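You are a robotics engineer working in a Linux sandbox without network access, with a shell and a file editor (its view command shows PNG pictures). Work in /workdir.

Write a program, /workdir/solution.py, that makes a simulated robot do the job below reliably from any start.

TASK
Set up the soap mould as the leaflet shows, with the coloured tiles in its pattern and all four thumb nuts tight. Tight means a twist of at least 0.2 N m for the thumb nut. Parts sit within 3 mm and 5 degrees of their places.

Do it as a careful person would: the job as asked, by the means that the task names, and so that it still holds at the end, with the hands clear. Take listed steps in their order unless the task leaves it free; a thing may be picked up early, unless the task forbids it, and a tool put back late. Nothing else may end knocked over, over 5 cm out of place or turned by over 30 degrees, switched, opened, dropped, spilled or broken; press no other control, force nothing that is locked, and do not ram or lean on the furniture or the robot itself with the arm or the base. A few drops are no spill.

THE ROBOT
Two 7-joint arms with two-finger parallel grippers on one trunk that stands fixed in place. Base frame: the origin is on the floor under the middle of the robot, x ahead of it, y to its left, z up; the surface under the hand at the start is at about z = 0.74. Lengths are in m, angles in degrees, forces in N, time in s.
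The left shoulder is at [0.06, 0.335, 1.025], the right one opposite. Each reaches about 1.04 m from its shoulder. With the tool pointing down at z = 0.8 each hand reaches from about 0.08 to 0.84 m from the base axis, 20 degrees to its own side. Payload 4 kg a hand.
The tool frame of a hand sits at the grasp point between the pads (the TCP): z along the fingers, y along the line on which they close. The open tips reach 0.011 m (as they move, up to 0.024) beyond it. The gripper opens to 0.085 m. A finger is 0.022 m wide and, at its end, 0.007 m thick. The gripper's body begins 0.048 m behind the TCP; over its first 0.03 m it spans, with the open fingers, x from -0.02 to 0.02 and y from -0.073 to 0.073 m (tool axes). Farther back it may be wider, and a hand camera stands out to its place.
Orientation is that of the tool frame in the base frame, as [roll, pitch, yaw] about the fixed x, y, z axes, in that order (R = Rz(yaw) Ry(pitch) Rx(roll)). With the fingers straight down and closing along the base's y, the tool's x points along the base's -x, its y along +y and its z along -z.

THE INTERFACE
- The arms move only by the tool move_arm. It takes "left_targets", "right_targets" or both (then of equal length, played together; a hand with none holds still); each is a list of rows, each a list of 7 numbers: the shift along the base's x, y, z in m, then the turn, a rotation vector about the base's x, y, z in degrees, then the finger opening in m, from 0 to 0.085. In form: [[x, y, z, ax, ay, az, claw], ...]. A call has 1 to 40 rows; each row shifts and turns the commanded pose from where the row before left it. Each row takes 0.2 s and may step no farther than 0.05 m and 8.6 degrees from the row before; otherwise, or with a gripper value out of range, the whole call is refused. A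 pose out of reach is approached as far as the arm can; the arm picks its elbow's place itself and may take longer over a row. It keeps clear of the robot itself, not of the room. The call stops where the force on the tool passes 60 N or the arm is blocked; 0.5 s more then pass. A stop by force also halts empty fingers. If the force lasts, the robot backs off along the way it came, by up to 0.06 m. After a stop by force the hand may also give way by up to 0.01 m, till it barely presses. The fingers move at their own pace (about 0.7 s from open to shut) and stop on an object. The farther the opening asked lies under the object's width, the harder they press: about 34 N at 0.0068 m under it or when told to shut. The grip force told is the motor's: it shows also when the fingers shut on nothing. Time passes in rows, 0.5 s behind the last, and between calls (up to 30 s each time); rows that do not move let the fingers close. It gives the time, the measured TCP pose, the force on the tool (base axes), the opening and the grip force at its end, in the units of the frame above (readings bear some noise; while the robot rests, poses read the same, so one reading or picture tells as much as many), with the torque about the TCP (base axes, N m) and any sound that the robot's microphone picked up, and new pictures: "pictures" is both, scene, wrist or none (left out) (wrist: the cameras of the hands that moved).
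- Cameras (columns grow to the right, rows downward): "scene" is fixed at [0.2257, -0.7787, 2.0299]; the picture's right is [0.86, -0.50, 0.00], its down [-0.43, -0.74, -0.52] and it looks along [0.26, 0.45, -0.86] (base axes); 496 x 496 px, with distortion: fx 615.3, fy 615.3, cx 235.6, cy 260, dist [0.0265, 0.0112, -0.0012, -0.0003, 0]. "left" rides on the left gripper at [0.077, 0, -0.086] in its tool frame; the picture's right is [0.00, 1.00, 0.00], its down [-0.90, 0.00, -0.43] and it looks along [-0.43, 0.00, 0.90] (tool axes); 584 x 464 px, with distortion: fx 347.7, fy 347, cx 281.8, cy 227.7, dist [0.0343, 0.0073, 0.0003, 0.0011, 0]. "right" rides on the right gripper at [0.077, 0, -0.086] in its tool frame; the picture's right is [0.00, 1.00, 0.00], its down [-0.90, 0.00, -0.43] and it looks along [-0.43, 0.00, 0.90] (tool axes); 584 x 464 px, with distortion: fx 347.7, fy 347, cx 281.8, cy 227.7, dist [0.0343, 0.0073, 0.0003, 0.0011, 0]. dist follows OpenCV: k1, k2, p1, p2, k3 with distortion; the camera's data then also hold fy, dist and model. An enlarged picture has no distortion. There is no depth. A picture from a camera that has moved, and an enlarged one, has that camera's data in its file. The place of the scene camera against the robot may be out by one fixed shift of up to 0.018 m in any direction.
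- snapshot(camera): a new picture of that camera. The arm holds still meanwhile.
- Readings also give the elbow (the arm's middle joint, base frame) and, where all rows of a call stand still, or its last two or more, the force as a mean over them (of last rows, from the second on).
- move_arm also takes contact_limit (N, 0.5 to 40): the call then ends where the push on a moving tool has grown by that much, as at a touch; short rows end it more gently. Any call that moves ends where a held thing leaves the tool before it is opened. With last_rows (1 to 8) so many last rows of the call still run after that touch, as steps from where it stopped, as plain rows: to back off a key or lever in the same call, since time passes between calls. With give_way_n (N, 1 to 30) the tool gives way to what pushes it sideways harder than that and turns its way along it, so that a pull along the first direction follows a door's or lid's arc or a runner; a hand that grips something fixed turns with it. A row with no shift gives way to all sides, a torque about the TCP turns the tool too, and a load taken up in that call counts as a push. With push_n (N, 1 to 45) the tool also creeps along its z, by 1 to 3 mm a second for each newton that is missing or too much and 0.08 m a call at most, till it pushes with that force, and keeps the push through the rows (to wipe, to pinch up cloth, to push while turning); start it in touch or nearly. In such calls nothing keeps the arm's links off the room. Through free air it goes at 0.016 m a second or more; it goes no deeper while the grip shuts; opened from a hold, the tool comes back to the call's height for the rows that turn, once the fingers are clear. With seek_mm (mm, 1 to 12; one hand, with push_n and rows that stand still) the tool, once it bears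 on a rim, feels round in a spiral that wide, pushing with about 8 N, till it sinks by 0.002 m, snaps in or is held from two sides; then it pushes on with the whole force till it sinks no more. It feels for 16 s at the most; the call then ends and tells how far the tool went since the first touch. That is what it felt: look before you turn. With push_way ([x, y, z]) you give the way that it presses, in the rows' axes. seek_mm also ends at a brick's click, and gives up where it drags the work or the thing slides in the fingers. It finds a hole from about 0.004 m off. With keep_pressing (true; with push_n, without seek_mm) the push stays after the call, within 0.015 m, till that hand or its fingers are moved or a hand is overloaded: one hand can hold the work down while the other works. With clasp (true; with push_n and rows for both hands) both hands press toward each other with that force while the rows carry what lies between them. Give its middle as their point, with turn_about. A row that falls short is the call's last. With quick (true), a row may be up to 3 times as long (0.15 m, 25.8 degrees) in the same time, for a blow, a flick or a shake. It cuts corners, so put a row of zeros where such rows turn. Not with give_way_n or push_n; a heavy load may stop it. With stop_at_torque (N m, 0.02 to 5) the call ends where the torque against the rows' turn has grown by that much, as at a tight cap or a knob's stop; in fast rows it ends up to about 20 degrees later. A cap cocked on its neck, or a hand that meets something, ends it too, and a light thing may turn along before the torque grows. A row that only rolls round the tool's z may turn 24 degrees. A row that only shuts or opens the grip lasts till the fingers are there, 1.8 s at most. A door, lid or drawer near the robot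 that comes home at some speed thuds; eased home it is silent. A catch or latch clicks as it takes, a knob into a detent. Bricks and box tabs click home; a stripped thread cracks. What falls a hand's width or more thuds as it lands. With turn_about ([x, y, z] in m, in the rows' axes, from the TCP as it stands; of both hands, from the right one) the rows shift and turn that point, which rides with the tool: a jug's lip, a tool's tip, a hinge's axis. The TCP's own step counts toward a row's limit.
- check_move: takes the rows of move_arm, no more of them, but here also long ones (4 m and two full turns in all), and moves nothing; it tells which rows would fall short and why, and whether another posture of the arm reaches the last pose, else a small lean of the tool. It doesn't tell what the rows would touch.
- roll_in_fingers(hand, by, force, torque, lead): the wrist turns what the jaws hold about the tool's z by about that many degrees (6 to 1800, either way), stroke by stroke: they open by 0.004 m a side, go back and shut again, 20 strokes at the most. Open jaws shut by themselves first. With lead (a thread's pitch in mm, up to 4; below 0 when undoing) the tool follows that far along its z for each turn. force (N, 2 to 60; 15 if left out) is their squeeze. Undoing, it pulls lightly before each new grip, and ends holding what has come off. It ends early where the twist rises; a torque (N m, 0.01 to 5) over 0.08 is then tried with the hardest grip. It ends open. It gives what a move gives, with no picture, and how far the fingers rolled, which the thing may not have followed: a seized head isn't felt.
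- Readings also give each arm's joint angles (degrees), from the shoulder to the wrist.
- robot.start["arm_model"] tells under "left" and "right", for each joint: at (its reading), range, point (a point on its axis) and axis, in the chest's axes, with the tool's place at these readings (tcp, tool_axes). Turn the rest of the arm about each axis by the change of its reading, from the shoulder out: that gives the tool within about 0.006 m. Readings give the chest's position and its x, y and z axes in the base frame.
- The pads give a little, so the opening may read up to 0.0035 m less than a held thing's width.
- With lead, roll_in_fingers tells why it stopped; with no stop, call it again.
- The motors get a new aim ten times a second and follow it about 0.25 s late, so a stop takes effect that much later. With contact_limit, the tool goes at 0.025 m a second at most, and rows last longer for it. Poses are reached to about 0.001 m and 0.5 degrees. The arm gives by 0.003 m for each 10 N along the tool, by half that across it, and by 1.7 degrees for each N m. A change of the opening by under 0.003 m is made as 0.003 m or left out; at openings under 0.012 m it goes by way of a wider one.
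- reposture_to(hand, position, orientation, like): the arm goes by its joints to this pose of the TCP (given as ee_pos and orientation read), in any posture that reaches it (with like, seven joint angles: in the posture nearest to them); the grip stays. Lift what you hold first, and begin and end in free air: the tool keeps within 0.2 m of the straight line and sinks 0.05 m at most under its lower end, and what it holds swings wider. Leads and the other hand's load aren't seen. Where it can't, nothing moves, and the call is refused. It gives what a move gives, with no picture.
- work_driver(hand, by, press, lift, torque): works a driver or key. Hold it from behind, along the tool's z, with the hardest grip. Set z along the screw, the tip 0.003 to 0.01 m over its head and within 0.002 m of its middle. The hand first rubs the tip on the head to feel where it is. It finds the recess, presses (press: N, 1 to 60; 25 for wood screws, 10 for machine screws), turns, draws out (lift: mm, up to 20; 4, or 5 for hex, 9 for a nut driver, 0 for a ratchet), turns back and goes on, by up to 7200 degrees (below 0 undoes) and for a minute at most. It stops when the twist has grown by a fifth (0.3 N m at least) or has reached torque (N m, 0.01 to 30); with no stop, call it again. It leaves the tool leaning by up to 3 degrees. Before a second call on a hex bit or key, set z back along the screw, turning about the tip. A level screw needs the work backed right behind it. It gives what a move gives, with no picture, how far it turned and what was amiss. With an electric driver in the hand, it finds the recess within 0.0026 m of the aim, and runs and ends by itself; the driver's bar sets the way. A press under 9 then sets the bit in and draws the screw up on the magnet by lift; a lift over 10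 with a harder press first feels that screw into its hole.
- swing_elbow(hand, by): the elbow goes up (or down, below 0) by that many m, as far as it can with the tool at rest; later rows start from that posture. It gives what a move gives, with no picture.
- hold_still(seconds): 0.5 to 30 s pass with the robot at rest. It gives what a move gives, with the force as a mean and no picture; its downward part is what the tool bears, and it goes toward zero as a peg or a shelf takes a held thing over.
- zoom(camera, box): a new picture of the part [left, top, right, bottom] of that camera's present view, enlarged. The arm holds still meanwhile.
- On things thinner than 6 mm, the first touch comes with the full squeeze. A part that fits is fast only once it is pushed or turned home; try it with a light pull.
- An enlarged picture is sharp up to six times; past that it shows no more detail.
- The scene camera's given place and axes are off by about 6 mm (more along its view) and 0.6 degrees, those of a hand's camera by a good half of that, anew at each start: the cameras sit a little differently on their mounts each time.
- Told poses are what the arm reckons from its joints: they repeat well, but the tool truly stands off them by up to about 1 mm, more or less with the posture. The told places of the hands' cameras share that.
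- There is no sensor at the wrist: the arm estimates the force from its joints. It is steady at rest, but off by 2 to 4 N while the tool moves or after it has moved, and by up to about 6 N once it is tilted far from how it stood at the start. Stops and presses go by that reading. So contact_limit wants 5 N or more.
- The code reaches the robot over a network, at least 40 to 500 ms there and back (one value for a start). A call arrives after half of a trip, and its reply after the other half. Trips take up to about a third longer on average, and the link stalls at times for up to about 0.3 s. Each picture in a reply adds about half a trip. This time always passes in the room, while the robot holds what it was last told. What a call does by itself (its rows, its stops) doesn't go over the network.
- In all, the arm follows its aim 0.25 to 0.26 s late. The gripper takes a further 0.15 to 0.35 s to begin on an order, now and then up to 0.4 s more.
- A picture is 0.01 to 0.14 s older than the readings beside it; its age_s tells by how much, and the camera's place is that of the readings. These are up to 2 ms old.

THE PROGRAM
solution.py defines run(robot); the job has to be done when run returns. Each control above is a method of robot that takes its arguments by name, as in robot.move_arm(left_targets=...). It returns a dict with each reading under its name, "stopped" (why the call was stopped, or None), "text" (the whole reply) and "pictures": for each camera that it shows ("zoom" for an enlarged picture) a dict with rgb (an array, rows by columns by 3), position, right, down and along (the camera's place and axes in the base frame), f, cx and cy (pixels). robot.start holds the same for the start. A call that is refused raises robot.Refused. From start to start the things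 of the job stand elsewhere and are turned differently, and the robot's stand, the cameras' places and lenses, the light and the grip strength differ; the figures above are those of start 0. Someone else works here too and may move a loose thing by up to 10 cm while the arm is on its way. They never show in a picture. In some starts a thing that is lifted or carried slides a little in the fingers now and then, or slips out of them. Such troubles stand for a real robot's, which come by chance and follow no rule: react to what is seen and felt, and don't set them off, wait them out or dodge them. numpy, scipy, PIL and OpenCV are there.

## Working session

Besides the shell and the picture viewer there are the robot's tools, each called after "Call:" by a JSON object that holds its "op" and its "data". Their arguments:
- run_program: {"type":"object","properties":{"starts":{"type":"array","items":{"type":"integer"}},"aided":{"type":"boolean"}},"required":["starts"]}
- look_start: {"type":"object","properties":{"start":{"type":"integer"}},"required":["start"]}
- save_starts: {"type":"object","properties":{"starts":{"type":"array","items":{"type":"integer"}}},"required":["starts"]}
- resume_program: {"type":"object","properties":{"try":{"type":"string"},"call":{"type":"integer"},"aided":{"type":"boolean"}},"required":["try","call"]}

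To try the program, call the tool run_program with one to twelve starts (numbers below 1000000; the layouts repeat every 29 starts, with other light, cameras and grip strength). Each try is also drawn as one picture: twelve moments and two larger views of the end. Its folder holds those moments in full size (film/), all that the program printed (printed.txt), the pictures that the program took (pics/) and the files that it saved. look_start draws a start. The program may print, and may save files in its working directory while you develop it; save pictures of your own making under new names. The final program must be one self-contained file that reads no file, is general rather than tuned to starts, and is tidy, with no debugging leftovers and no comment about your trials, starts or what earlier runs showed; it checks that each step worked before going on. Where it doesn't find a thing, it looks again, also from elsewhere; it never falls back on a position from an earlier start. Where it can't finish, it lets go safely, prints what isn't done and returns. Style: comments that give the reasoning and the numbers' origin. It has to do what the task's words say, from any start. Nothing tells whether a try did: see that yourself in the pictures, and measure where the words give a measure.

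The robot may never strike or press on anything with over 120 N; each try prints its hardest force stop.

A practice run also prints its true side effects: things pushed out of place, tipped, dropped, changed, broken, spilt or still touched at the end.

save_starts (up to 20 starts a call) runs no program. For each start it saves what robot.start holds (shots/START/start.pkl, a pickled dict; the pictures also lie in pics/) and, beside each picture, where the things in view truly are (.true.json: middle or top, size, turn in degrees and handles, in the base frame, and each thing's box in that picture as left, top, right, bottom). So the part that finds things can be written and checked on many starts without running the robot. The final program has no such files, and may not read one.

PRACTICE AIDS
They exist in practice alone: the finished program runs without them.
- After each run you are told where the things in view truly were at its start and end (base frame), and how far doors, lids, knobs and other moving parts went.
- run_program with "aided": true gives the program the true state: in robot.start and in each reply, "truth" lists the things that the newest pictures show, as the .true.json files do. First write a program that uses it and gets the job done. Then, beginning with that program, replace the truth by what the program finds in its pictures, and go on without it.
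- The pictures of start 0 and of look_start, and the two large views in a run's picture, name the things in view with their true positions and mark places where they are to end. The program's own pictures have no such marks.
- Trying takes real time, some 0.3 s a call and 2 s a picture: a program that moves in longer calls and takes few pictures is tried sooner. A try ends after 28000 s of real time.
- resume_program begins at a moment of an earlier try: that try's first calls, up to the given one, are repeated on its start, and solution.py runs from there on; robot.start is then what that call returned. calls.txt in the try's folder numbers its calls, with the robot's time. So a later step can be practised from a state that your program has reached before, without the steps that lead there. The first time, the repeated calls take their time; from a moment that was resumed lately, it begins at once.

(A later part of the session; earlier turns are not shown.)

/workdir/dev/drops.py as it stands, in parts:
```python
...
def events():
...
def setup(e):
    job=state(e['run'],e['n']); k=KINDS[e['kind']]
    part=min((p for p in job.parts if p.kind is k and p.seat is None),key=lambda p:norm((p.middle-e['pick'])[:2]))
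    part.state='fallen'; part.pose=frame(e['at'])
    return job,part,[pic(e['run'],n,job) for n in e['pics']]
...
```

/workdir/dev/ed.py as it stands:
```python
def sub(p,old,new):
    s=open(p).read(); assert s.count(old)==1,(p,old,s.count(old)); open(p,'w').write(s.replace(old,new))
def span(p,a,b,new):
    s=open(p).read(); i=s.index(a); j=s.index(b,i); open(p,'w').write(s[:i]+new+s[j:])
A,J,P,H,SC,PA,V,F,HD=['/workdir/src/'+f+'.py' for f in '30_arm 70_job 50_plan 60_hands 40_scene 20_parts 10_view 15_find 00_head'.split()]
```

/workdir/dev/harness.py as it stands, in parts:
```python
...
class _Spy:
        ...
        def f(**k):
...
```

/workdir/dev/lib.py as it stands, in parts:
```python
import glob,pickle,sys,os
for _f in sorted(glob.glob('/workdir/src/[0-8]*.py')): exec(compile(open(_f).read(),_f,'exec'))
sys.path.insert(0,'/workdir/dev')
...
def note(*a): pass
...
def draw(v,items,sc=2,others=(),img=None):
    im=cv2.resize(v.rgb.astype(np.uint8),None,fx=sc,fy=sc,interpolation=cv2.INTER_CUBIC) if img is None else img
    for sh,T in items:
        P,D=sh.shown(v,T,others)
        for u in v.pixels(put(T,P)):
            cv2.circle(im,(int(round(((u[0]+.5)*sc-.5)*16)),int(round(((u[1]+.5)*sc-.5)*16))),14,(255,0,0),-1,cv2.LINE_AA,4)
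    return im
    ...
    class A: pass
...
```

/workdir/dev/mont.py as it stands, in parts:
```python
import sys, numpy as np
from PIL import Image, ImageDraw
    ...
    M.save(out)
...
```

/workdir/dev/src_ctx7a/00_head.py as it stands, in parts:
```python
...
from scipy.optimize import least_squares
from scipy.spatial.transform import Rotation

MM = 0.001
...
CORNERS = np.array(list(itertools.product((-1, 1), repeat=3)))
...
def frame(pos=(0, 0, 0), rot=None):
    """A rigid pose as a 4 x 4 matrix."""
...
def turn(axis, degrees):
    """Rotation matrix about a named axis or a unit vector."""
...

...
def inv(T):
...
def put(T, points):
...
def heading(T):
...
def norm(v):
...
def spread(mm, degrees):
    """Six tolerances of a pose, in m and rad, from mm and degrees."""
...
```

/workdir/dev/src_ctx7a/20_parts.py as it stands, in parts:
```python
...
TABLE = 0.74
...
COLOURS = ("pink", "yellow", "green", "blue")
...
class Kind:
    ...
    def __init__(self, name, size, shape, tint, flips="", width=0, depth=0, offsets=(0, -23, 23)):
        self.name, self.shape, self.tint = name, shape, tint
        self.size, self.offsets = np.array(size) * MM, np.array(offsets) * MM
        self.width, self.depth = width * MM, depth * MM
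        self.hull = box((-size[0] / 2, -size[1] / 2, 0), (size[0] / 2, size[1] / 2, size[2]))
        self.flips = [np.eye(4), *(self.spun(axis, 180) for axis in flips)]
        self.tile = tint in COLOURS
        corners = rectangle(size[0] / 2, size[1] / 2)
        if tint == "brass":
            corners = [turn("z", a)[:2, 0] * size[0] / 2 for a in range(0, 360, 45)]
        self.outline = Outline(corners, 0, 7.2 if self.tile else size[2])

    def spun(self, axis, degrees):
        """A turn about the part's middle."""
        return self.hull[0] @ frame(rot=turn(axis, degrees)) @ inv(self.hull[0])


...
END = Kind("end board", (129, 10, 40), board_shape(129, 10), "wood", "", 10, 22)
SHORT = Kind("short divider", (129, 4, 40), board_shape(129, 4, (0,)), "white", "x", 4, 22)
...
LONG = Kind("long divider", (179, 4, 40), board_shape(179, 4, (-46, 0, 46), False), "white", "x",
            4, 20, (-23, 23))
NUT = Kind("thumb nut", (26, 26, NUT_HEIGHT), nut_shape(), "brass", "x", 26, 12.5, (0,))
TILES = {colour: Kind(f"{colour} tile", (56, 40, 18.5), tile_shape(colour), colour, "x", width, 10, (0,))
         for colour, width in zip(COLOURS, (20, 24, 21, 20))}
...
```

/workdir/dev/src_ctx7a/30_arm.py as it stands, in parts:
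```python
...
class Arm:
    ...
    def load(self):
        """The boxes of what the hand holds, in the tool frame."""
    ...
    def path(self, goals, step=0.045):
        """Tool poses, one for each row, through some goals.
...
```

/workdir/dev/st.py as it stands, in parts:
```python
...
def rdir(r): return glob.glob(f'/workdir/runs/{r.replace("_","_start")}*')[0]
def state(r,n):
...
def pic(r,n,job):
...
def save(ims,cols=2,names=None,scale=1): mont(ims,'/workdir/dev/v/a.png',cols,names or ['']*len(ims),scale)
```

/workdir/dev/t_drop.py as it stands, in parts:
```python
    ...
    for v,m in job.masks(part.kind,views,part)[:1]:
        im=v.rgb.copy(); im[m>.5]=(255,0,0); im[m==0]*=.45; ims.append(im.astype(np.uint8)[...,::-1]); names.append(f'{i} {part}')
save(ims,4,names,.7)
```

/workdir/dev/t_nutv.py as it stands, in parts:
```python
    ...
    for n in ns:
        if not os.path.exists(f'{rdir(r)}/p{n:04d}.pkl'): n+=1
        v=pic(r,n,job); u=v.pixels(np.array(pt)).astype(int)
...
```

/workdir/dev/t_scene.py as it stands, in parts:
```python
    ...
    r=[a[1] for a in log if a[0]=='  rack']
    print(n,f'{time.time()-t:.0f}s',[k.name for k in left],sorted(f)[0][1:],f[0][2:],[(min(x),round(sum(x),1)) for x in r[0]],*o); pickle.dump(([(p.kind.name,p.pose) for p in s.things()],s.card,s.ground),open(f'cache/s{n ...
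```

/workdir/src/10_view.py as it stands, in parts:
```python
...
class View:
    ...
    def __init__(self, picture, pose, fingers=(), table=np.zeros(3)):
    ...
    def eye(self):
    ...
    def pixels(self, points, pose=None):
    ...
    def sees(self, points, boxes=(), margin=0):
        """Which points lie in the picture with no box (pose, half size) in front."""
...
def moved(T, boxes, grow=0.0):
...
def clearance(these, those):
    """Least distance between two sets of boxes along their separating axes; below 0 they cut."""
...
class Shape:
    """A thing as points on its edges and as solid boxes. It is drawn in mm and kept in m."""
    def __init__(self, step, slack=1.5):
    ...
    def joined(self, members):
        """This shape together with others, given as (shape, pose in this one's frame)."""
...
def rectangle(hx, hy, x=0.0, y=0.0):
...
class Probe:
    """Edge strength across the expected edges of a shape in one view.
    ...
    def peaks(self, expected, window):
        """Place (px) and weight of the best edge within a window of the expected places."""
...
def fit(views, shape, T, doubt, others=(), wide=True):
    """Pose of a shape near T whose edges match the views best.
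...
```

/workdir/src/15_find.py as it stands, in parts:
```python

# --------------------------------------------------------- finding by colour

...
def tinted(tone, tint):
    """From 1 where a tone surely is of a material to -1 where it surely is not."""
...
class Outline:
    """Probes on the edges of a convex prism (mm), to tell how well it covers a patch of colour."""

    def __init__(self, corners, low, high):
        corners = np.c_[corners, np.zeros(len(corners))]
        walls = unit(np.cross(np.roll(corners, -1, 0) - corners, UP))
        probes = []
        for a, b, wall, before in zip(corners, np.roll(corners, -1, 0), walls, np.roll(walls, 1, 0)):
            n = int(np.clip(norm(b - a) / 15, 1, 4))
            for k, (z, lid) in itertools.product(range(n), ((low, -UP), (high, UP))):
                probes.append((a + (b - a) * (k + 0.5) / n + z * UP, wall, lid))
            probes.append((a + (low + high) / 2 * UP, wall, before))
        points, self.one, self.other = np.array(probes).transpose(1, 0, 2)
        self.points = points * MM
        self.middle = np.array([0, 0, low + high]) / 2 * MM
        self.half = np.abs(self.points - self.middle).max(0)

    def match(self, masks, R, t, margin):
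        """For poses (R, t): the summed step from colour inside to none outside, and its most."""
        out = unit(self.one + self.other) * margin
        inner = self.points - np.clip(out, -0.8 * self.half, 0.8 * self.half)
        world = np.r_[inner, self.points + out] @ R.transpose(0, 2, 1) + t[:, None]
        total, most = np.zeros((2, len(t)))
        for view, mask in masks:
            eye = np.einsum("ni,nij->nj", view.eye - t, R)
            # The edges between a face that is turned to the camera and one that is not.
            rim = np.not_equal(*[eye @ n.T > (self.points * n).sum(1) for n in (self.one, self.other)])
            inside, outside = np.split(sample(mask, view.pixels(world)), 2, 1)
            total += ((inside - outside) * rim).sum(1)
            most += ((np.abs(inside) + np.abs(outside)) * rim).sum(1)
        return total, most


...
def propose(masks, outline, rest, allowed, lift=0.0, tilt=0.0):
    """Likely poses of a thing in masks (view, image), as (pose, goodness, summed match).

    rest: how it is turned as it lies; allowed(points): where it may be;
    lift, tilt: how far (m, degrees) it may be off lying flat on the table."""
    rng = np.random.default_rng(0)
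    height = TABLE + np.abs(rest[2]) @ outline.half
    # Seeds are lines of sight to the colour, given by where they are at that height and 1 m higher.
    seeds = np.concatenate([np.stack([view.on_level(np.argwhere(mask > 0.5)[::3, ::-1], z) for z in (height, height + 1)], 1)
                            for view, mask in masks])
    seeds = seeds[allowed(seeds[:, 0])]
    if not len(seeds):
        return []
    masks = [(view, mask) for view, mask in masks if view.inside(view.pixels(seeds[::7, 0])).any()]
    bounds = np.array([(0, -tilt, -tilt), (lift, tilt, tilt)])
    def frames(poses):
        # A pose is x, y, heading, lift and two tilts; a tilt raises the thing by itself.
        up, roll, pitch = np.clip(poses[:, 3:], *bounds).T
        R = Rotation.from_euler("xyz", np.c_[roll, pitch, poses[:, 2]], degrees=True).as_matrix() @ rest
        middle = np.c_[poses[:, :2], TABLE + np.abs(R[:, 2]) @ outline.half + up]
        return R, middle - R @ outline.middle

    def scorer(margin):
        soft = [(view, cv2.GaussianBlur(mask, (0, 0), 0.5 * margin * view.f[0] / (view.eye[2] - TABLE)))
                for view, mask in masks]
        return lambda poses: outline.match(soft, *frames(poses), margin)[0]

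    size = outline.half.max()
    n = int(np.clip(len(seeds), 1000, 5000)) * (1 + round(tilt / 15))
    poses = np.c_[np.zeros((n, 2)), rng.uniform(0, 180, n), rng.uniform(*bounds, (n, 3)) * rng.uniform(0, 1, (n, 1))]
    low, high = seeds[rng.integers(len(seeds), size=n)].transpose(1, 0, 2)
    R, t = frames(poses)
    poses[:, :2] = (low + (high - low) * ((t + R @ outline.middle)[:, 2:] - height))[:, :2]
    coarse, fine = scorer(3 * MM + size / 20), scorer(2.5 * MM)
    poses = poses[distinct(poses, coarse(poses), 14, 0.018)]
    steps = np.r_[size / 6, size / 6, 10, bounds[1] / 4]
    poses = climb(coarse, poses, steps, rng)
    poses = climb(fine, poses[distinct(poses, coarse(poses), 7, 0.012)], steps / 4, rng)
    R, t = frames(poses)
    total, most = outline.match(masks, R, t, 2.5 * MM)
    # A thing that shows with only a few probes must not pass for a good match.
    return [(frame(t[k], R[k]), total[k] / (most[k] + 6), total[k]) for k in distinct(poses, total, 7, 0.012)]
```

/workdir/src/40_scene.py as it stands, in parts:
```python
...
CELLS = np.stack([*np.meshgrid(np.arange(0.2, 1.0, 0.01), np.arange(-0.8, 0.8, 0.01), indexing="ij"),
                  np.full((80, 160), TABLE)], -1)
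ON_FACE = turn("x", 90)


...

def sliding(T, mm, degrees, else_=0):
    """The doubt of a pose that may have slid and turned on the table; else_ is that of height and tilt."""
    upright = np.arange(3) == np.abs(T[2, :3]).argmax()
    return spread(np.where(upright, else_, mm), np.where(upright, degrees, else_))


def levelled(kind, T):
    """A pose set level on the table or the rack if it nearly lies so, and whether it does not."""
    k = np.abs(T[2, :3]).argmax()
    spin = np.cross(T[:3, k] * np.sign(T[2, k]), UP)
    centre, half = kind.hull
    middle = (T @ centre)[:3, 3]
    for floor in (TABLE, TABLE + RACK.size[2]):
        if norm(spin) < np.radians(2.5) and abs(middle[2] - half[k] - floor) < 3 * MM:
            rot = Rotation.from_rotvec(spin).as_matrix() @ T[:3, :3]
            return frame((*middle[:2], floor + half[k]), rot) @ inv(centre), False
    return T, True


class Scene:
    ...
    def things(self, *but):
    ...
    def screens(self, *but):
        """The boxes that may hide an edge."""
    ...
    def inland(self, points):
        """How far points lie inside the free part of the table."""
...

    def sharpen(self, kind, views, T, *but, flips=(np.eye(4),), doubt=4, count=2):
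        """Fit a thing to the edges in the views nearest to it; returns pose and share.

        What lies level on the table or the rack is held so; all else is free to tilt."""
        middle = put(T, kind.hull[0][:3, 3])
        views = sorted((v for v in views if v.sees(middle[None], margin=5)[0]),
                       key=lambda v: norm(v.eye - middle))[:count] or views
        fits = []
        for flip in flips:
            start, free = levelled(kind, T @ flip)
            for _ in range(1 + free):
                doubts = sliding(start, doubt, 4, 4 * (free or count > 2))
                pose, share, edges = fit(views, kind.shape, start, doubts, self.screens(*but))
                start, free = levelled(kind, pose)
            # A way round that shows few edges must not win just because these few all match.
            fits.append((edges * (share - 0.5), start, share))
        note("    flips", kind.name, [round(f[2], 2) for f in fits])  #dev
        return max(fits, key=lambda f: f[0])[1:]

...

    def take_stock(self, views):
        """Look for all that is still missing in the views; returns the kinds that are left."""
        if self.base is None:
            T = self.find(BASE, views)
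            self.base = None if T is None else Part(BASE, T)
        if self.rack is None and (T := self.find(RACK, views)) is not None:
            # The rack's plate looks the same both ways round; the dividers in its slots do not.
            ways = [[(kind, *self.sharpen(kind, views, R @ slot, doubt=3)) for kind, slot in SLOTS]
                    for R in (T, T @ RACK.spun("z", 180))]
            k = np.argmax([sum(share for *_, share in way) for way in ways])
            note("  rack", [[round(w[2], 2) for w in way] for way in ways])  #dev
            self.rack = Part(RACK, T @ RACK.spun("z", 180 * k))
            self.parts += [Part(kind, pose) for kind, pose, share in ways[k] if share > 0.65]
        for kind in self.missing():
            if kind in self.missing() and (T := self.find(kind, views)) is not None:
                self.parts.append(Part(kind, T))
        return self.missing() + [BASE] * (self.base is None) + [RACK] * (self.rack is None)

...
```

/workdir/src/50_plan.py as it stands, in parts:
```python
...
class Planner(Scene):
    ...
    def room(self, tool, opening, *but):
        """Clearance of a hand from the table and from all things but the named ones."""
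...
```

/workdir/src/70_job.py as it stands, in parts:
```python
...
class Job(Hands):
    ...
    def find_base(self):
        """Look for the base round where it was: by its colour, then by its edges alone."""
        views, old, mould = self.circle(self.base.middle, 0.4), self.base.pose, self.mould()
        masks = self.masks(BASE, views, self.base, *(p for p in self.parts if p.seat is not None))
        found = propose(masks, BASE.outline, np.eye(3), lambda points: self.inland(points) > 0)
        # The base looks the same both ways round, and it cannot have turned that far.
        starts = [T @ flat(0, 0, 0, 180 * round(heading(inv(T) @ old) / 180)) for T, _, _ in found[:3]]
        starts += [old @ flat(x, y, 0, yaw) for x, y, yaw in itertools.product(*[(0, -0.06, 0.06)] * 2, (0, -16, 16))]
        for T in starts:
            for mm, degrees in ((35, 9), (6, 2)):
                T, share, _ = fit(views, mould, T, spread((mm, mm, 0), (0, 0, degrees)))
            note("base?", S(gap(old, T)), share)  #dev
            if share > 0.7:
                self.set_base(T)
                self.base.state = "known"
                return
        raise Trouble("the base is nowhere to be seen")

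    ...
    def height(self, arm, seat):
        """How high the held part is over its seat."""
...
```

View /workdir/dev/v/a.png

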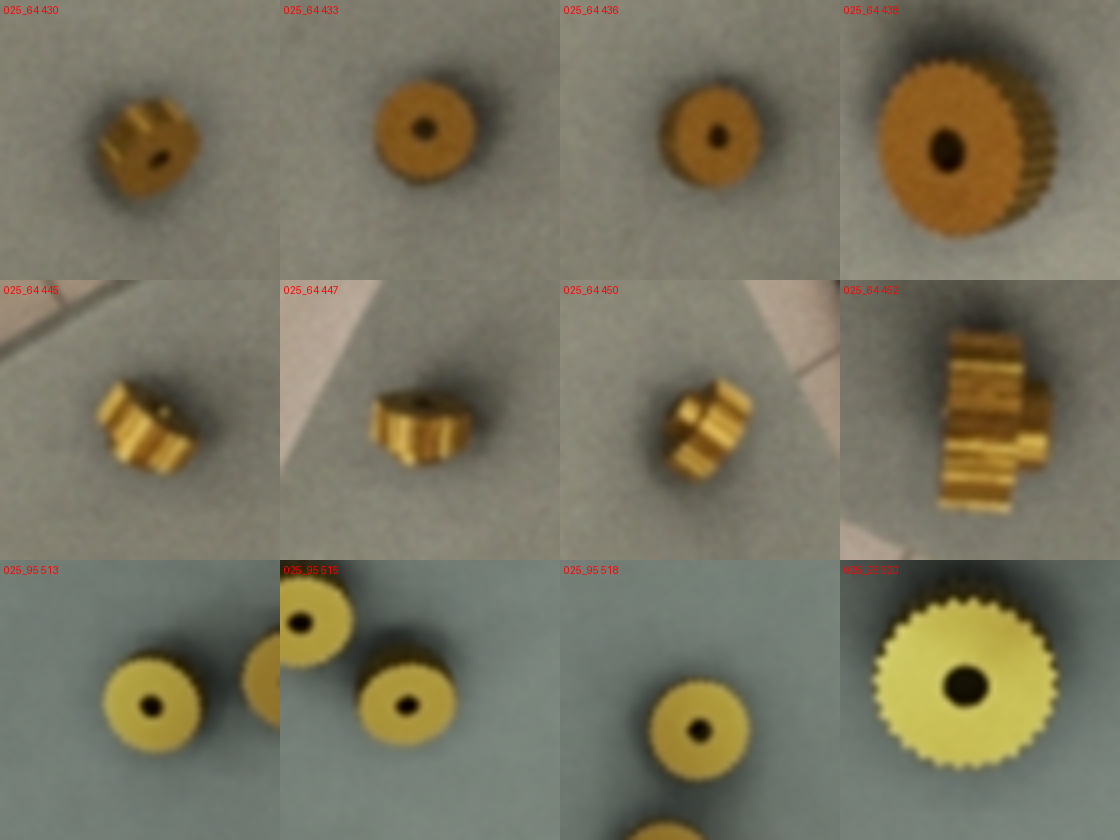

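```bash
cd /workdir/dev; cat > t_nutr.py <<'E'
from drops import *
head=Outline([turn("z", a)[:2, 0] * 12.7 for a in range(0, 360, 30)],5,15)
for r,ns,pt in (('025_64',(430,433,436),(.52,-.18,.748)),('025_64',(445,447,450),(.49,-.19,.748)),('025_64',(459,461,464),(.49,-.18,.748)),('025_95',(513,515,518),(.43,-.14,.748)),('024_74',(527,529,532),(.54,-.13,.748))):
    job=state(r,ns[0]); 
    ns=[n if os.path.exists(f'{rdir(r)}/p{n:04d}.pkl') else n+1 for n in ns]
    vs=[pic(r,n,job) for n in ns]
    masks=[(v,tinted(v.tone,'brass')) for v in vs]
    print(r,ns)
    T0=max(propose(masks,NUT.outline,np.eye(3),lambda p:np.hypot(*(p-pt)[:,:2].T)<.02),key=lambda f:f[1]-9*norm(f[0][:2,3]-pt[:2]))[0]
    for name,a,z in (('up',0,7.5),('inv',180,7.5),('tilt',37.6,6.5*.61+7.5*.792),('wheel',90,13)):
        out=[]
        for yaw in range(0,360,30) if a%180 else [0]:
            T=frame((*T0[:2,3],TABLE+z*MM),turn('z',yaw)@turn('y',a))@inv(NUT.hull[0])
            # fit in a level frame
            L=frame(put(T,NUT.hull[0][:3,3]),turn('z',yaw)); sh=Shape(3).joined([(NUT.shape,inv(L)@T)]); sh.slack=2.6
            L,s,c=fit(vs,sh,L,spread((5,5,0),(0,0,20*(a%180>0))))
            sh.slack=1.0; L,s1,c=fit(vs,sh,L,spread((1,1,0),(0,0,2*(a%180>0))),wide=False)
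            T=L@frame(rot=turn('y',a))@inv(NUT.hull[0])
            t,m=head.match(masks,T[None,:3,:3],T[None,:3,3],1.5*MM)
            out.append((round(s1+float(t[0]/(m[0]+6)),2),round(s,2),round(s1,2),round(float(t[0]/(m[0]+6)),2),round(heading(L))))
        print('   ',name,sorted(out)[::-1][:3])
E
python t_nutr.py
```

```text
025_64 [430, 433, 436]
    up [(1.38, 0.96, 0.58, 0.8, 0)]
    inv [(1.03, 0.89, 0.51, 0.53, 0)]
    tilt [(1.66, 1.0, 0.85, 0.81, 95), (1.66, 1.0, 0.84, 0.82, 99), (1.61, 0.99, 0.8, 0.8, 88)]
    wheel [(1.0, 0.89, 0.66, 0.34, -178), (0.98, 0.92, 0.54, 0.43, 92), (0.96, 0.93, 0.55, 0.41, 108)]
025_64 [445, 447, 450]
    up [(1.0, 0.9, 0.56, 0.44, 0)]
    inv [(0.87, 0.91, 0.48, 0.38, 0)]
    tilt [(1.14, 0.97, 0.6, 0.55, 18), (1.13, 0.94, 0.65, 0.48, 1), (1.1, 0.93, 0.61, 0.49, 88)]
    wheel [(1.44, 0.97, 0.67, 0.77, 115), (1.42, 0.96, 0.65, 0.77, 114), (1.33, 0.96, 0.56, 0.78, -63)]
025_64 [459, 461, 464]
    up [(0.92, 0.91, 0.58, 0.34, 0)]
    inv [(0.67, 0.9, 0.48, 0.18, 0)]
    tilt [(1.23, 0.96, 0.67, 0.56, 25), (1.23, 0.96, 0.67, 0.56, 18), (1.17, 0.94, 0.65, 0.52, 31)]
    wheel [(1.49, 0.99, 0.72, 0.77, 119), (1.48, 0.99, 0.71, 0.77, 119), (1.48, 0.99, 0.7, 0.77, 119)]
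025_95 [513, 515, 518]
    up [(1.51, 0.99, 0.8, 0.71, 0)]
    inv [(0.88, 0.8, 0.45, 0.43, 0)]
    tilt [(1.01, 0.87, 0.55, 0.46, -80), (1.0, 0.89, 0.55, 0.45, 116), (0.97, 0.88, 0.45, 0.52, -117)]
    wheel [(0.99, 0.89, 0.61, 0.38, 170), (0.98, 0.85, 0.56, 0.41, -141), (0.92, 0.81, 0.59, 0.33, 101)]
024_74 [528, 530, 532]
    up [(1.69, 1.0, 0.86, 0.83, 0)]
    inv [(0.94, 0.78, 0.51, 0.43, 0)]
    tilt [(1.07, 0.87, 0.62, 0.45, -119), (1.04, 0.92, 0.49, 0.55, 22), (1.03, 0.92, 0.52, 0.51, -2)]
    wheel [(0.97, 0.89, 0.58, 0.39, -91), (0.93, 0.84, 0.53, 0.39, 26), (0.91, 0.85, 0.56, 0.34, 85)]
```

```bash
cd /workdir/dev; cp -r ../src src_ctx8a; cat > e1.py <<'E'
from ed import *
# outline support by the true shape
span(F,'    def __init__(self, corners, low, high):','        corners = np.c_','''    def __init__(self, corners, low, high, body):
        self.feet = body[ConvexHull(body).vertices]     # the points on which the whole thing can rest
''')
sub(F,'''    def match(self, masks, R, t, margin):''','''    def height(self, R):
        """How high the prism's middle lies when the thing, turned by R, rests on the table."""
        return TABLE - (R[..., 2, :] @ (self.feet - self.middle).T).min(-1)

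    def match(self, masks, R, t, margin):''')
sub(F,'height = TABLE + np.abs(rest[2]) @ outline.half','height = outline.height(rest)')
sub(F,'TABLE + np.abs(R[:, 2]) @ outline.half + up]','outline.height(R) + up]')
sub(F,'rng.uniform(0, 180, n)','rng.uniform(0, 360, n)')
sub(HD,'from scipy.spatial.transform','from scipy.spatial import ConvexHull\nfrom scipy.spatial.transform')
span(PA,'        corners = rectangle(size[0] / 2, size[1] / 2)','    def spun','''        # Colour is matched with the plate of a tile, the head of a nut, and the whole of all else.
        corners, low, high = rectangle(size[0] / 2, size[1] / 2), 0, 7.2 if self.tile else size[2]
        if tint == "brass":
            corners, low = [turn("z", a)[:2, 0] * size[0] / 2 for a in range(0, 360, 30)], 5
        self.outline = Outline(corners, low, high, shape.points)

''')
E
python e1.py; grep -n "least_squares" ../src/*; cat gt.py | head -30; cat data.py
```

```text
../src/00_head.py:9:from scipy.optimize import least_squares
from data import *
def gt(n):
    tr=truth(n); parts=[]; shorts=[t for t in tr if 'short' in t['name']]
    for t in tr:
        nm=t['name']; c=t['centre']; z=t['foot_top_z'][0]
        if 'base' in nm: parts.append(Part(BASE,flat(c[0],c[1],z,t['yaw'])))
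        if 'tile' in nm: parts.append(Part(TILES['pink'],flat(c[0],c[1],z,t['yaw']+90)))
        if 'side' in nm: parts.append(Part(SIDE,flat(c[0],c[1],z,t['yaw'])))
        if 'end' in nm:
            T=flat(*c,t['yaw']+90)
            if t['tilt']>80: T=T@frame(rot=turn('x',90))
            parts.append(Part(END,T@frame((0,0,-.02)))); parts[-1].tilt=t['tilt']
        if 'short' in nm: parts.append(Part(SHORT,flat(c[0],c[1],z,t['yaw'])))
    if len(shorts)==3:
        yaw=shorts[0]['yaw']; m=sorted(shorts,key=lambda t:put(inv(flat(0,0,0,yaw)),t['centre'])[1])[1]
        R=flat(*m['centre'][:2],TABLE,m['yaw'])@frame((-.027,.042,0))
        parts+=[Part(RACK,R),Part(LONG,R@flat(-.069,0,.008,90))]
    return parts
from lib import *
import json
def truth(k): return json.load(open(f'/workdir/shots/{k%29}/pics/000_scene.true.json'))['things']
def survey(n):
    d=(glob.glob(f'/workdir/runs/008_start{n}')+glob.glob(f'/workdir/runs/019_start{n}')+glob.glob(f'/workdir/runs/02*_start{n}'))[0]
    fs=sorted(glob.glob(d+'/p*.pkl'))[:7]; cache=f'/workdir/dev/cache/m{n}.pkl'
    if not os.path.exists(cache):
        os.makedirs('/workdir/dev/cache',exist_ok=True); vs=[load(f) for f in fs]
        pickle.dump({h:calib([v for v in vs if v.hand==h][:3])[0] for h in HANDS},open(cache,'wb'))
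    M=pickle.load(open(cache,'rb'))
    vs=[load(f,M[pickle.load(open(f,'rb'))['hand']]) for f in fs]
    return vs,M,d
def balance(vs):
    for h in HANDS:
        own=[v for v in vs if v.hand==h]; t=table_tone(own[:3])
        for v in own: v.table=t
```

```bash
cd /workdir/dev; cat > e2.py <<'E'
from ed import *
sub(HD,'from scipy.optimize import least_squares\n','')
sub('/workdir/dev/lib.py','import glob,pickle,sys,os','import glob,pickle,sys,os\nfrom scipy.optimize import least_squares')
sub(V,'''# --------------------------------------------------------- finding by colour''','XX') if 0 else None
open(V,'a').write('''

def snugness(views, shape, T, others):
    """A finer measure than the share: how much of a shape lies within a pixel of an edge."""
    probes = [Probe(view, shape, T, others, 4) for view in views]
    found = [p.peaks(np.zeros(len(p.P)), 1.0) for p in probes if len(p.P)]
    return sum(((np.abs(miss) < 1) & (clear > 0.15)).sum() for miss, clear in found) / (sum(len(p.P) for p in probes) + 5)
''')
span(SC,'    def sharpen(','    def take_stock','''    def sharpen(self, kind, views, T, *but, doubt=(4, 4), count=2):
        """Fit a thing, each way round, to the edges in the views nearest to it; returns pose and share.

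        What lies level on the table or the rack is held so; all else is free to tilt.
        doubt: in mm and degrees."""
        middle = put(T, kind.hull[0][:3, 3])
        views = sorted((v for v in views if v.sees(middle[None], margin=5)[0]),
                       key=lambda v: norm(v.eye - middle))[:count] or views
        fits = []
        for flip in kind.flips:
            start, free = levelled(kind, T @ flip)
            for play in (doubt, (3, 3))[:1 + free]:
                doubts = spread(*play) if free else sliding(start, *play)
                pose, share, edges = fit(views, kind.shape, start, doubts, self.screens(*but))
                start, free = levelled(kind, pose)
            # A way round that shows few edges must not win just because these few all match.
            fits.append((edges * (share - 0.5), start, share))
        note("    flips", kind.name, [round(f[2], 2) for f in fits])  #dev
        return max(fits, key=lambda f: f[0])[1:]

    def crowding(self, kind, T, *but):
        """How deep a thing at T would cut into the others; no two take up the same room."""
        return -clearance(moved(T, kind.shape.boxes), [b for p in self.things(self.rack, *but) for b in p.solids])

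    def find(self, kind, views):
        """The pose of a thing of a kind that lies as it was laid out and is not known yet, or None."""
        def allowed(points):
            return ((points > CELLS[0, 0]) & (points < CELLS[-1, -1]))[:, :2].all(1)

        # The ways to lie (roll, lift, tilt): boards may rest on the rack or on its rim.
        rests = {END: [(0, 0.008, 7), (90, 0.018, 12)], SHORT: [(0, 0.008, 0)], LONG: [(0, 0.008, 0)]}
        masks = self.masks(kind, views)
        found = [(good - lift, T) for roll, lift, tilt in rests.get(kind, [(0, 0, 0)])
                 for T, good in propose(masks, kind.outline, turn("x", roll), allowed, lift, tilt)]
        found = sorted((f for f in found if self.crowding(kind, f[1]) < 5 * MM), key=lambda f: -f[0])
        fits = [(good, *self.sharpen(kind, views, T)) for good, T in found[:3] if good > max(0.4, found[0][0] - 0.12)]
        good, T, share = max(fits, key=lambda f: f[0] + f[2], default=(0, None, 0))
        note("  found", kind.name, good, share, T is None or T[:3, 3])  #dev
        return T if good + share > 1.3 else None

    def locate(self, part, views, within):
        """The pose of a part that may lie anyhow, within some distance of where it was; or None."""
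        def allowed(points):
            return (self.inland(points) > 0) & (np.hypot(*(points - part.middle)[:, :2].T) < within)

        kind, masks = part.kind, self.masks(part.kind, views, part)
        rests = [(turn("y", 90), 0, 0), *((turn("x", roll), 0, 0) for roll in kind.rolls),
                 *((turn("x", roll), 0.06, 45) for roll in kind.rolls if roll % 90 == 0)]
        found = [f for rest, lift, tilt in rests for f in sorted(
            propose(masks, kind.outline, rest, allowed, lift, tilt), key=lambda f: -f[1])[:2]]
        least = max(0.35, max((good for _, good in found), default=0) - 0.25)
        rated = []
        for T in [part.pose, *(T for T, good in found if good > least)]:
            T, share = self.sharpen(kind, views, T, part, doubt=(6, 10), count=4)
            total, most = kind.outline.match(masks, T[None, :3, :3], T[None, :3, 3], 2 * MM)
            good, snug = total[0] / (most[0] + 6), snugness(views, kind.shape, T, self.screens(part))
            rated.append((good + share + snug, T, good, share, snug, levelled(kind, T)[1], self.crowding(kind, T, part), put(T, kind.shape.points)[:, 2].min() - TABLE))
        return sorted(rated, key=lambda r: -r[0])

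''')
sub(SC,'self.sharpen(kind, views, R @ slot, doubt=3)','self.sharpen(kind, views, R @ slot, doubt=(3, 4))')
span(SC,'def sliding(','def levelled','''def sliding(T, mm, degrees):
    """The doubt of a pose that may have slid and turned on the table."""
    upright = np.arange(3) == np.abs(T[2, :3]).argmax()
    return spread(mm * ~upright, degrees * upright)


''')
sub(SC,'ON_FACE = turn("x", 90)\n','')
sub(F,'total[k] / (most[k] + 6), total[k]) for','total[k] / (most[k] + 6)) for')
sub(F,'as (pose, goodness, summed match).','as (pose, goodness).')
sub(J,'for T, _, _ in found[:3]','for T, _ in found[:3]')
sub(PA,'''        self.tile = tint in COLOURS
''','''        self.tile = tint in COLOURS
        # It may come to rest turned by these angles about x; a nut also tips till its head touches.
        self.rolls = (0, 37.6, 90, 180) if tint == "brass" else (0, 90, 180) if self.tile else (0, 90)
''')
sub(PA,'"brass", "x", 26','"brass", "", 26')
sub(PA,'colour, "x", width, 10','colour, "", width, 10')
E
python e2.py
cat > t_loc.py <<'E'
from drops import *
import time
E=events(); ims=[];names=[]
for i in map(int,sys.argv[1:]):
    job,part,views=setup(E[i]); t=time.time()
    R=job.locate(part,views,.4); T=R[0][1]
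    def same(A,B): return np.abs(np.sort(put(A@part.kind.hull[0],CORNERS*part.kind.hull[1]),0)-np.sort(put(B@part.kind.hull[0],CORNERS*part.kind.hull[1]),0)).max()<.008
    f=lambda r:f'{r[0]:.2f} g{r[2]:.2f} s{r[3]:.2f} n{r[4]:.2f} {"F" if r[5] else "L"} c{r[6]*1e3:.0f} z{r[7]*1e3:.0f} up{r[1][2,:3].round(2)}'
    oth=[r for r in R if not same(r[1],T)]; lev=[r for r in R if not r[5] and same(r[1],T)]
    print(i,part,f'{time.time()-t:.0f}s',f(R[0]),f'(lev {lev[0][0]:.2f})' if lev else '','| 2nd',f(oth[0]) if oth else '')
    m=put(T,part.kind.hull[0][:3,3]); v=min(views,key=lambda v:norm(v.pixels(m)-v.c)); u=v.pixels(m)*2
    im=draw(v,[(part.kind.shape,T)],2,job.screens(part)); w=int(max(120,part.kind.size[0]*2400))
    ims.append(cv2.resize(cv2.getRectSubPix(im,(w,w),tuple(map(float,np.clip(u,0,v.size*2-1)))),(280,280),interpolation=cv2.INTER_AREA)); names.append(f'{i} {part}')
    pickle.dump((ims[-1],names[-1],T),open(f'cache/loc{i}.pkl','wb'))
E
export OMP_NUM_THREADS=1 OPENBLAS_NUM_THREADS=1; python t_loc.py $(seq 0 17) > v/l1.txt 2>&1 & python t_loc.py $(seq 18 34) > v/l2.txt 2>&1; wait; cat v/l1.txt v/l2.txt
```

```text
0 yellow tile 2s 2.64 g0.84 s0.96 n0.84 L c-23 z0 up[ 0. -0.  1.] (lev 2.64) | 2nd 0.37 g0.07 s0.17 n0.14 F c-130 z141 up[0.15 0.18 0.97]
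1 end board 1s 2.57 g0.81 s0.91 n0.84 L c-46 z0 up[0. 0. 1.] (lev 2.57) | 2nd 1.26 g0.08 s0.70 n0.47 F c-54 z53 up[0.01 0.11 0.99]
2 grooved side 5s 2.66 g0.81 s0.95 n0.90 F c-10 z-2 up[0.   0.96 0.29]  | 2nd 2.31 g0.57 s0.92 n0.82 F c-0 z-1 up[ 0.   -0.96  0.26]
3 grooved side 3s 2.65 g0.79 s0.96 n0.90 L c-12 z0 up[-0.  1. -0.] (lev 2.65) | 2nd 0.56 g-0.05 s0.34 n0.26 F c-98 z146 up[-0.11  0.03  0.99]
4 thumb nut 2s 2.84 g0.93 s1.00 n0.91 F c-102 z-2 up[-0.03  0.11  0.99] (lev 2.76) | 2nd 2.75 g0.92 s1.00 n0.83 F c-120 z-2 up[0.02 0.22 0.98]
5 grooved side 3s 2.55 g0.84 s0.89 n0.83 F c1 z28 up[-0.   -1.   -0.02]  | 2nd 1.78 g0.68 s0.59 n0.51 F c4 z26 up[ 0.   -0.9   0.44]
6 pink tile 2s 2.65 g0.83 s0.96 n0.87 F c-4 z1 up[-0.18  0.28  0.94]  | 2nd 2.64 g0.83 s0.94 n0.86 F c5 z-4 up[-0.19 -0.27 -0.94]
7 grooved side 3s 2.63 g0.79 s0.96 n0.88 F c13 z9 up[-0.05 -0.98  0.19]  | 2nd 1.97 g0.66 s0.70 n0.62 F c16 z-0 up[ 0.05 -0.87  0.49]
8 yellow tile 2s 2.68 g0.86 s0.97 n0.85 L c-11 z0 up[0. 0. 1.] (lev 2.68) | 2nd 0.47 g-0.04 s0.29 n0.22 F c-122 z140 up[ 0.12 -0.1   0.99]
9 end board 2s 2.63 g0.76 s1.00 n0.86 F c-2 z2 up[-0.27  0.96 -0.04]  | 2nd 0.72 g-0.02 s0.44 n0.30 F c-105 z160 up[-0.12  0.14  0.98]
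10 end board 2s 2.59 g0.75 s0.98 n0.86 L c10 z0 up[-0.  1. -0.] (lev 2.59) | 2nd 1.75 g0.36 s0.81 n0.58 F c2 z10 up[ 0.07  1.   -0.04]
11 end board 2s 2.83 g0.91 s1.00 n0.93 L c-41 z0 up[ 0.  1. -0.] (lev 2.83) | 2nd 1.71 g0.29 s0.78 n0.64 F c24 z-10 up[ 0.27 -0.08  0.96]
12 short divider 2s 2.48 g0.72 s0.98 n0.78 L c-28 z8 up[ 0. -0.  1.] (lev 2.48) | 2nd 2.33 g0.56 s0.98 n0.79 L c3 z0 up[0. 0. 1.]
13 short divider 3s 2.46 g0.71 s0.95 n0.80 L c-29 z8 up[-0. -0.  1.] (lev 2.46) | 2nd 1.93 g0.46 s0.84 n0.64 L c0 z8 up[-0.  0.  1.]
14 end board 1s 2.61 g0.67 s1.00 n0.95 F c-4 z18 up[ 0.01 -0.    1.  ]  | 2nd 2.34 g0.58 s0.99 n0.76 L c3 z0 up[0. 0. 1.]
15 green tile 1s 2.68 g0.83 s0.96 n0.88 L c-40 z0 up[-0.  0.  1.] (lev 2.68) | 2nd 0.53 g0.01 s0.31 n0.21 F c-130 z145 up[0.12 0.18 0.98]
16 short divider 2s 2.37 g0.68 s0.98 n0.72 L c-28 z8 up[ 0. -0.  1.] (lev 2.37) | 2nd 1.98 g0.26 s0.97 n0.74 L c3 z8 up[-0. -0.  1.]
17 thumb nut 2s 2.83 g0.93 s1.00 n0.90 F c-49 z-2 up[0.3  0.54 0.78]  | 2nd 2.81 g0.93 s1.00 n0.89 F c-45 z-2 up[-0.02  0.62  0.78]
18 short divider 3s 2.72 g0.85 s0.97 n0.89 F c1 z14 up[0.   0.01 1.  ]  | 2nd 2.58 g0.77 s0.95 n0.86 F c17 z14 up[0.   0.71 0.7 ]
19 blue tile 1s 2.55 g0.85 s0.95 n0.74 L c-33 z0 up[0. 0. 1.] (lev 2.55) | 2nd 0.24 g-0.01 s0.14 n0.11 F c-138 z150 up[ 0.22 -0.12  0.97]
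20 grooved side 4s 2.79 g0.85 s0.99 n0.95 L c2 z0 up[ 0. -1.  0.] (lev 2.79) | 2nd 1.75 g0.66 s0.59 n0.50 F c7 z4 up[ 0.   -0.85  0.52]
21 short divider 2s 2.73 g0.90 s1.00 n0.83 F c-1 z33 up[-0.19  0.98 -0.1 ]  | 2nd 1.07 g-0.01 s0.71 n0.37 F c20 z35 up[-0.05  0.93  0.37]
22 short divider 3s 2.41 g0.73 s0.93 n0.75 F c-1 z33 up[-0.19  0.98 -0.08]  | 2nd 2.17 g0.56 s0.92 n0.69 L c4 z0 up[ 0. -1. -0.]
23 grooved side 3s 2.73 g0.82 s0.97 n0.94 F c-21 z45 up[ 0.08 -0.08  0.99]  | 2nd 0.60 g-0.01 s0.35 n0.26 F c-92 z118 up[-0.1   0.04  0.99]
24 end board 2s 2.75 g0.84 s0.99 n0.92 F c1 z18 up[0.27 0.87 0.4 ]  | 2nd 2.27 g0.70 s0.82 n0.74 F c20 z13 up[0.27 0.88 0.4 ]
25 short divider 2s 2.75 g0.92 s0.99 n0.84 L c-35 z0 up[-0. -1.  0.] (lev 2.75) | 2nd 0.64 g0.01 s0.39 n0.24 F c-101 z151 up[-0.08 -0.26 -0.96]
26 blue tile 1s 2.36 g0.80 s0.85 n0.71 L c-46 z0 up[-0.  0.  1.] (lev 2.36) | 2nd 0.35 g-0.00 s0.20 n0.15 F c-124 z154 up[ 0.21 -0.03  0.98]
27 end board 1s 2.83 g0.91 s0.98 n0.94 L c-38 z0 up[-1.  0. -0.] (lev 2.83) | 2nd 1.07 g0.03 s0.60 n0.44 F c-89 z144 up[0.15 0.13 0.98]
28 end board 2s 2.65 g0.81 s0.97 n0.87 F c-1 z49 up[0.01 1.   0.03]  | 2nd 0.86 g0.04 s0.51 n0.31 F c-101 z149 up[0.18 0.12 0.98]
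29 short divider 3s 2.57 g0.83 s0.90 n0.84 F c-0 z55 up[-0.    0.01  1.  ]  | 2nd 2.37 g0.61 s0.98 n0.78 L c3 z0 up[0. 0. 1.]
30 thumb nut 2s 2.70 g0.89 s0.99 n0.81 F c-14 z-1 up[-0.02 -0.05  1.  ] (lev 2.68) | 2nd 2.26 g0.88 s0.80 n0.58 F c-12 z4 up[-0.05  0.   -1.  ]
31 end board 2s 2.56 g0.67 s1.00 n0.90 L c-4 z0 up[ 0.  1. -0.] (lev 2.56) | 2nd 0.65 g-0.05 s0.43 n0.27 F c-112 z164 up[ 0.09 -0.04  1.  ]
32 short divider 3s 2.58 g0.81 s0.98 n0.80 F c0 z17 up[-0.01  0.99  0.12]  | 2nd 1.54 g0.12 s0.83 n0.58 F c0 z4 up[-0.19  0.21 -0.96]
33 short divider 3s 2.48 g0.73 s0.98 n0.76 F c1 z14 up[0.   0.05 1.  ]  | 2nd 2.46 g0.65 s0.94 n0.87 F c11 z11 up[-0.   -0.95 -0.32]
34 end board 2s 2.22 g0.52 s0.88 n0.82 F c16 z14 up[-0.01 -0.09  1.  ]  | 2nd 1.93 g0.47 s0.80 n0.66 L c16 z0 up[0. 0. 1.]
```

```bash
cd /workdir/dev; cat > t_locv.py <<'E'
from st import *
L=[pickle.load(open(f'cache/loc{i}.pkl','rb')) for i in sys.argv[1:]]
save([l[0] for l in L],5,[l[1] for l in L])
E
python t_locv.py 2 5 6 7 9 10 12 13 14 16 18 21 22 23 24 28 29 32 33 34
```

```text
(no output)
```

View /workdir/dev/v/a.png

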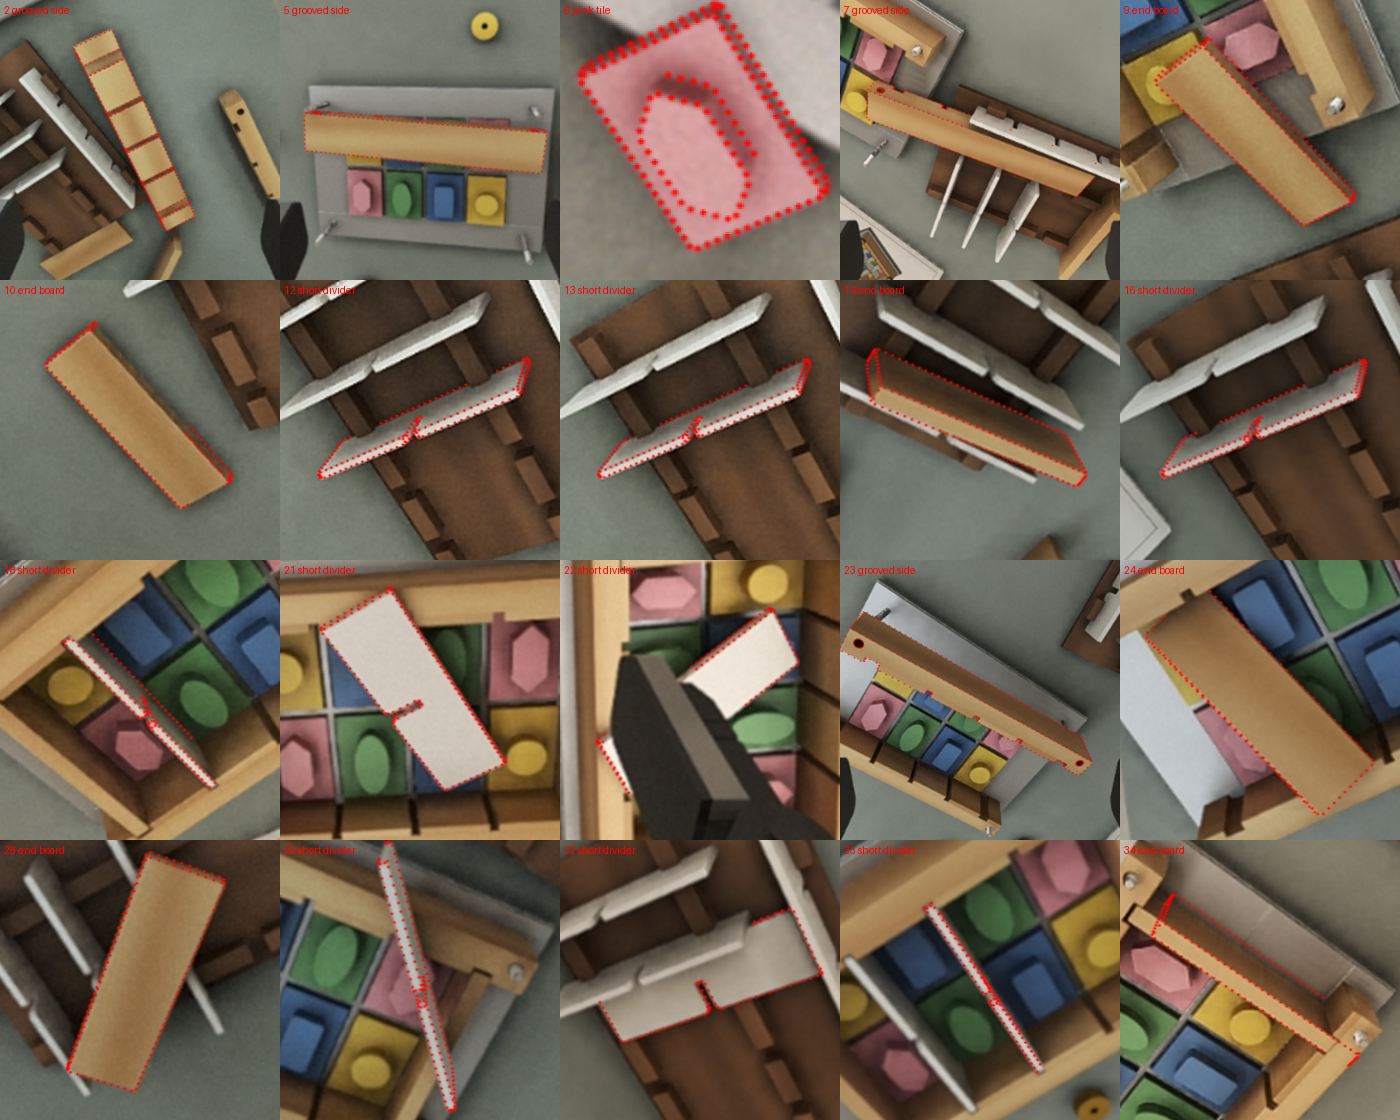

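```bash
cd /workdir/runs; for d in 02[145]_*; do grep -n -E "set down|# touch|# stands" $d/calls.log | sed 's/^\([0-9]*\): *#/\1/' | tr '\n' ' ' | sed 's/[0-9]* set down/\n/g' | grep -E "divider" | sed "s/^/$d /" | cut -c1-230; done
```

```text
021_start53  short divider [0.46, 0.26, 0.74] 0.0 613 touch [0.76, 0.7, -0.9, 0.1, -1.1, -0.3] 617 stands [-0.01, 6.65, 0.0, 0.0, 0.0, -1.19] 0.0594 
021_start53  short divider [0.46, 0.24, 0.74] 0.0 700 touch [-0.12, -0.4, -0.2, 0.0, 0.1, -0.2] 704 stands [-0.4, 0.0, -0.15, -0.0, -0.38, -0.0] 0.9187 
021_start53  short divider [0.46, 0.24, 0.74] 180.0 757 touch [-0.62, 0.6, -0.2, -0.1, 0.1, 0.1] 761 stands [0.42, 0.0, -0.65, 0.0, -0.19, 0.0] 0.9833 
025_start57  short divider [0.54, 0.14, 0.74] 30.0 635 touch [0.36, 0.11, 0.0, -0.1, 0.1, 0.1] 639 stands [-5.63, -3.11, 0.0, 0.0, 0.0, 0.2] 0.6829 
025_start77  short divider [0.52, -0.18, 0.74] 60.0 650 touch [-0.13, 0.15, -1.04, -0.26, 0.2, -0.09] 654 stands [-0.45, -0.98, 0.0, 0.0, 0.0, 0.14] 0.9697 
025_start77  short divider [0.52, -0.18, 0.74] 60.0 686 touch [0.25, -0.1, -0.5, -0.3, 0.1, 0.1] 690 stands [-0.83, 0.3, 0.0, 0.0, 0.0, 0.0] 0.9811 
025_start77  short divider [0.52, -0.18, 0.74] 60.0 722 touch [-0.91, -0.2, -0.1, 0.0, 0.2, -0.2] 726 stands [-1.13, 0.45, 0.0, 0.0, 0.0, 0.27] 1.0 
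025_start77  short divider [0.52, -0.18, 0.74] 60.0 758 touch [-1.1, 0.25, 0.1, 0.0, 0.3, -0.2] 762 stands [-0.22, -1.08, 0.0, 0.0, 0.0, 0.17] 0.9626 
025_start77  short divider [0.52, -0.18, 0.74] 60.0 794 touch [-0.89, -0.38, 0.0, -0.3, 0.2, 0.1] 798 stands [-0.73, -1.06, 0.0, 0.0, 0.0, 0.09] 1.0 
025_start77  short divider [0.52, -0.18, 0.74] 60.0 827 touch [0.44, 0.68, 0.4, -0.2, 0.2, 0.3] 831 stands [-1.17, -1.01, 0.0, 0.0, 0.0, -0.25] 1.0 
025_start90  short divider [0.48, 0.18, 0.74] 30.0 733 touch [-0.06, -0.15, -1.51, -0.1, 0.2, -0.1] 737 stands [0.36, -0.04, 0.0, 0.0, 0.0, 0.22] 0.9863 
025_start90  short divider [0.48, 0.18, 0.74] 30.0 766 touch [0.06, -1.3, -12.5, -0.1, -0.0, 0.3] 770 stands [5.27, 1.66, 0.0, 0.0, 0.0, -0.39] 1.0 
025_start90  short divider [0.48, 0.18, 0.74] 30.0 802 touch [0.96, -0.76, 1.2, -0.0, 0.3, 0.3] 806 stands [-6.39, -1.33, 0.0, 0.0, 0.0, 5.34] 0.4966 
```

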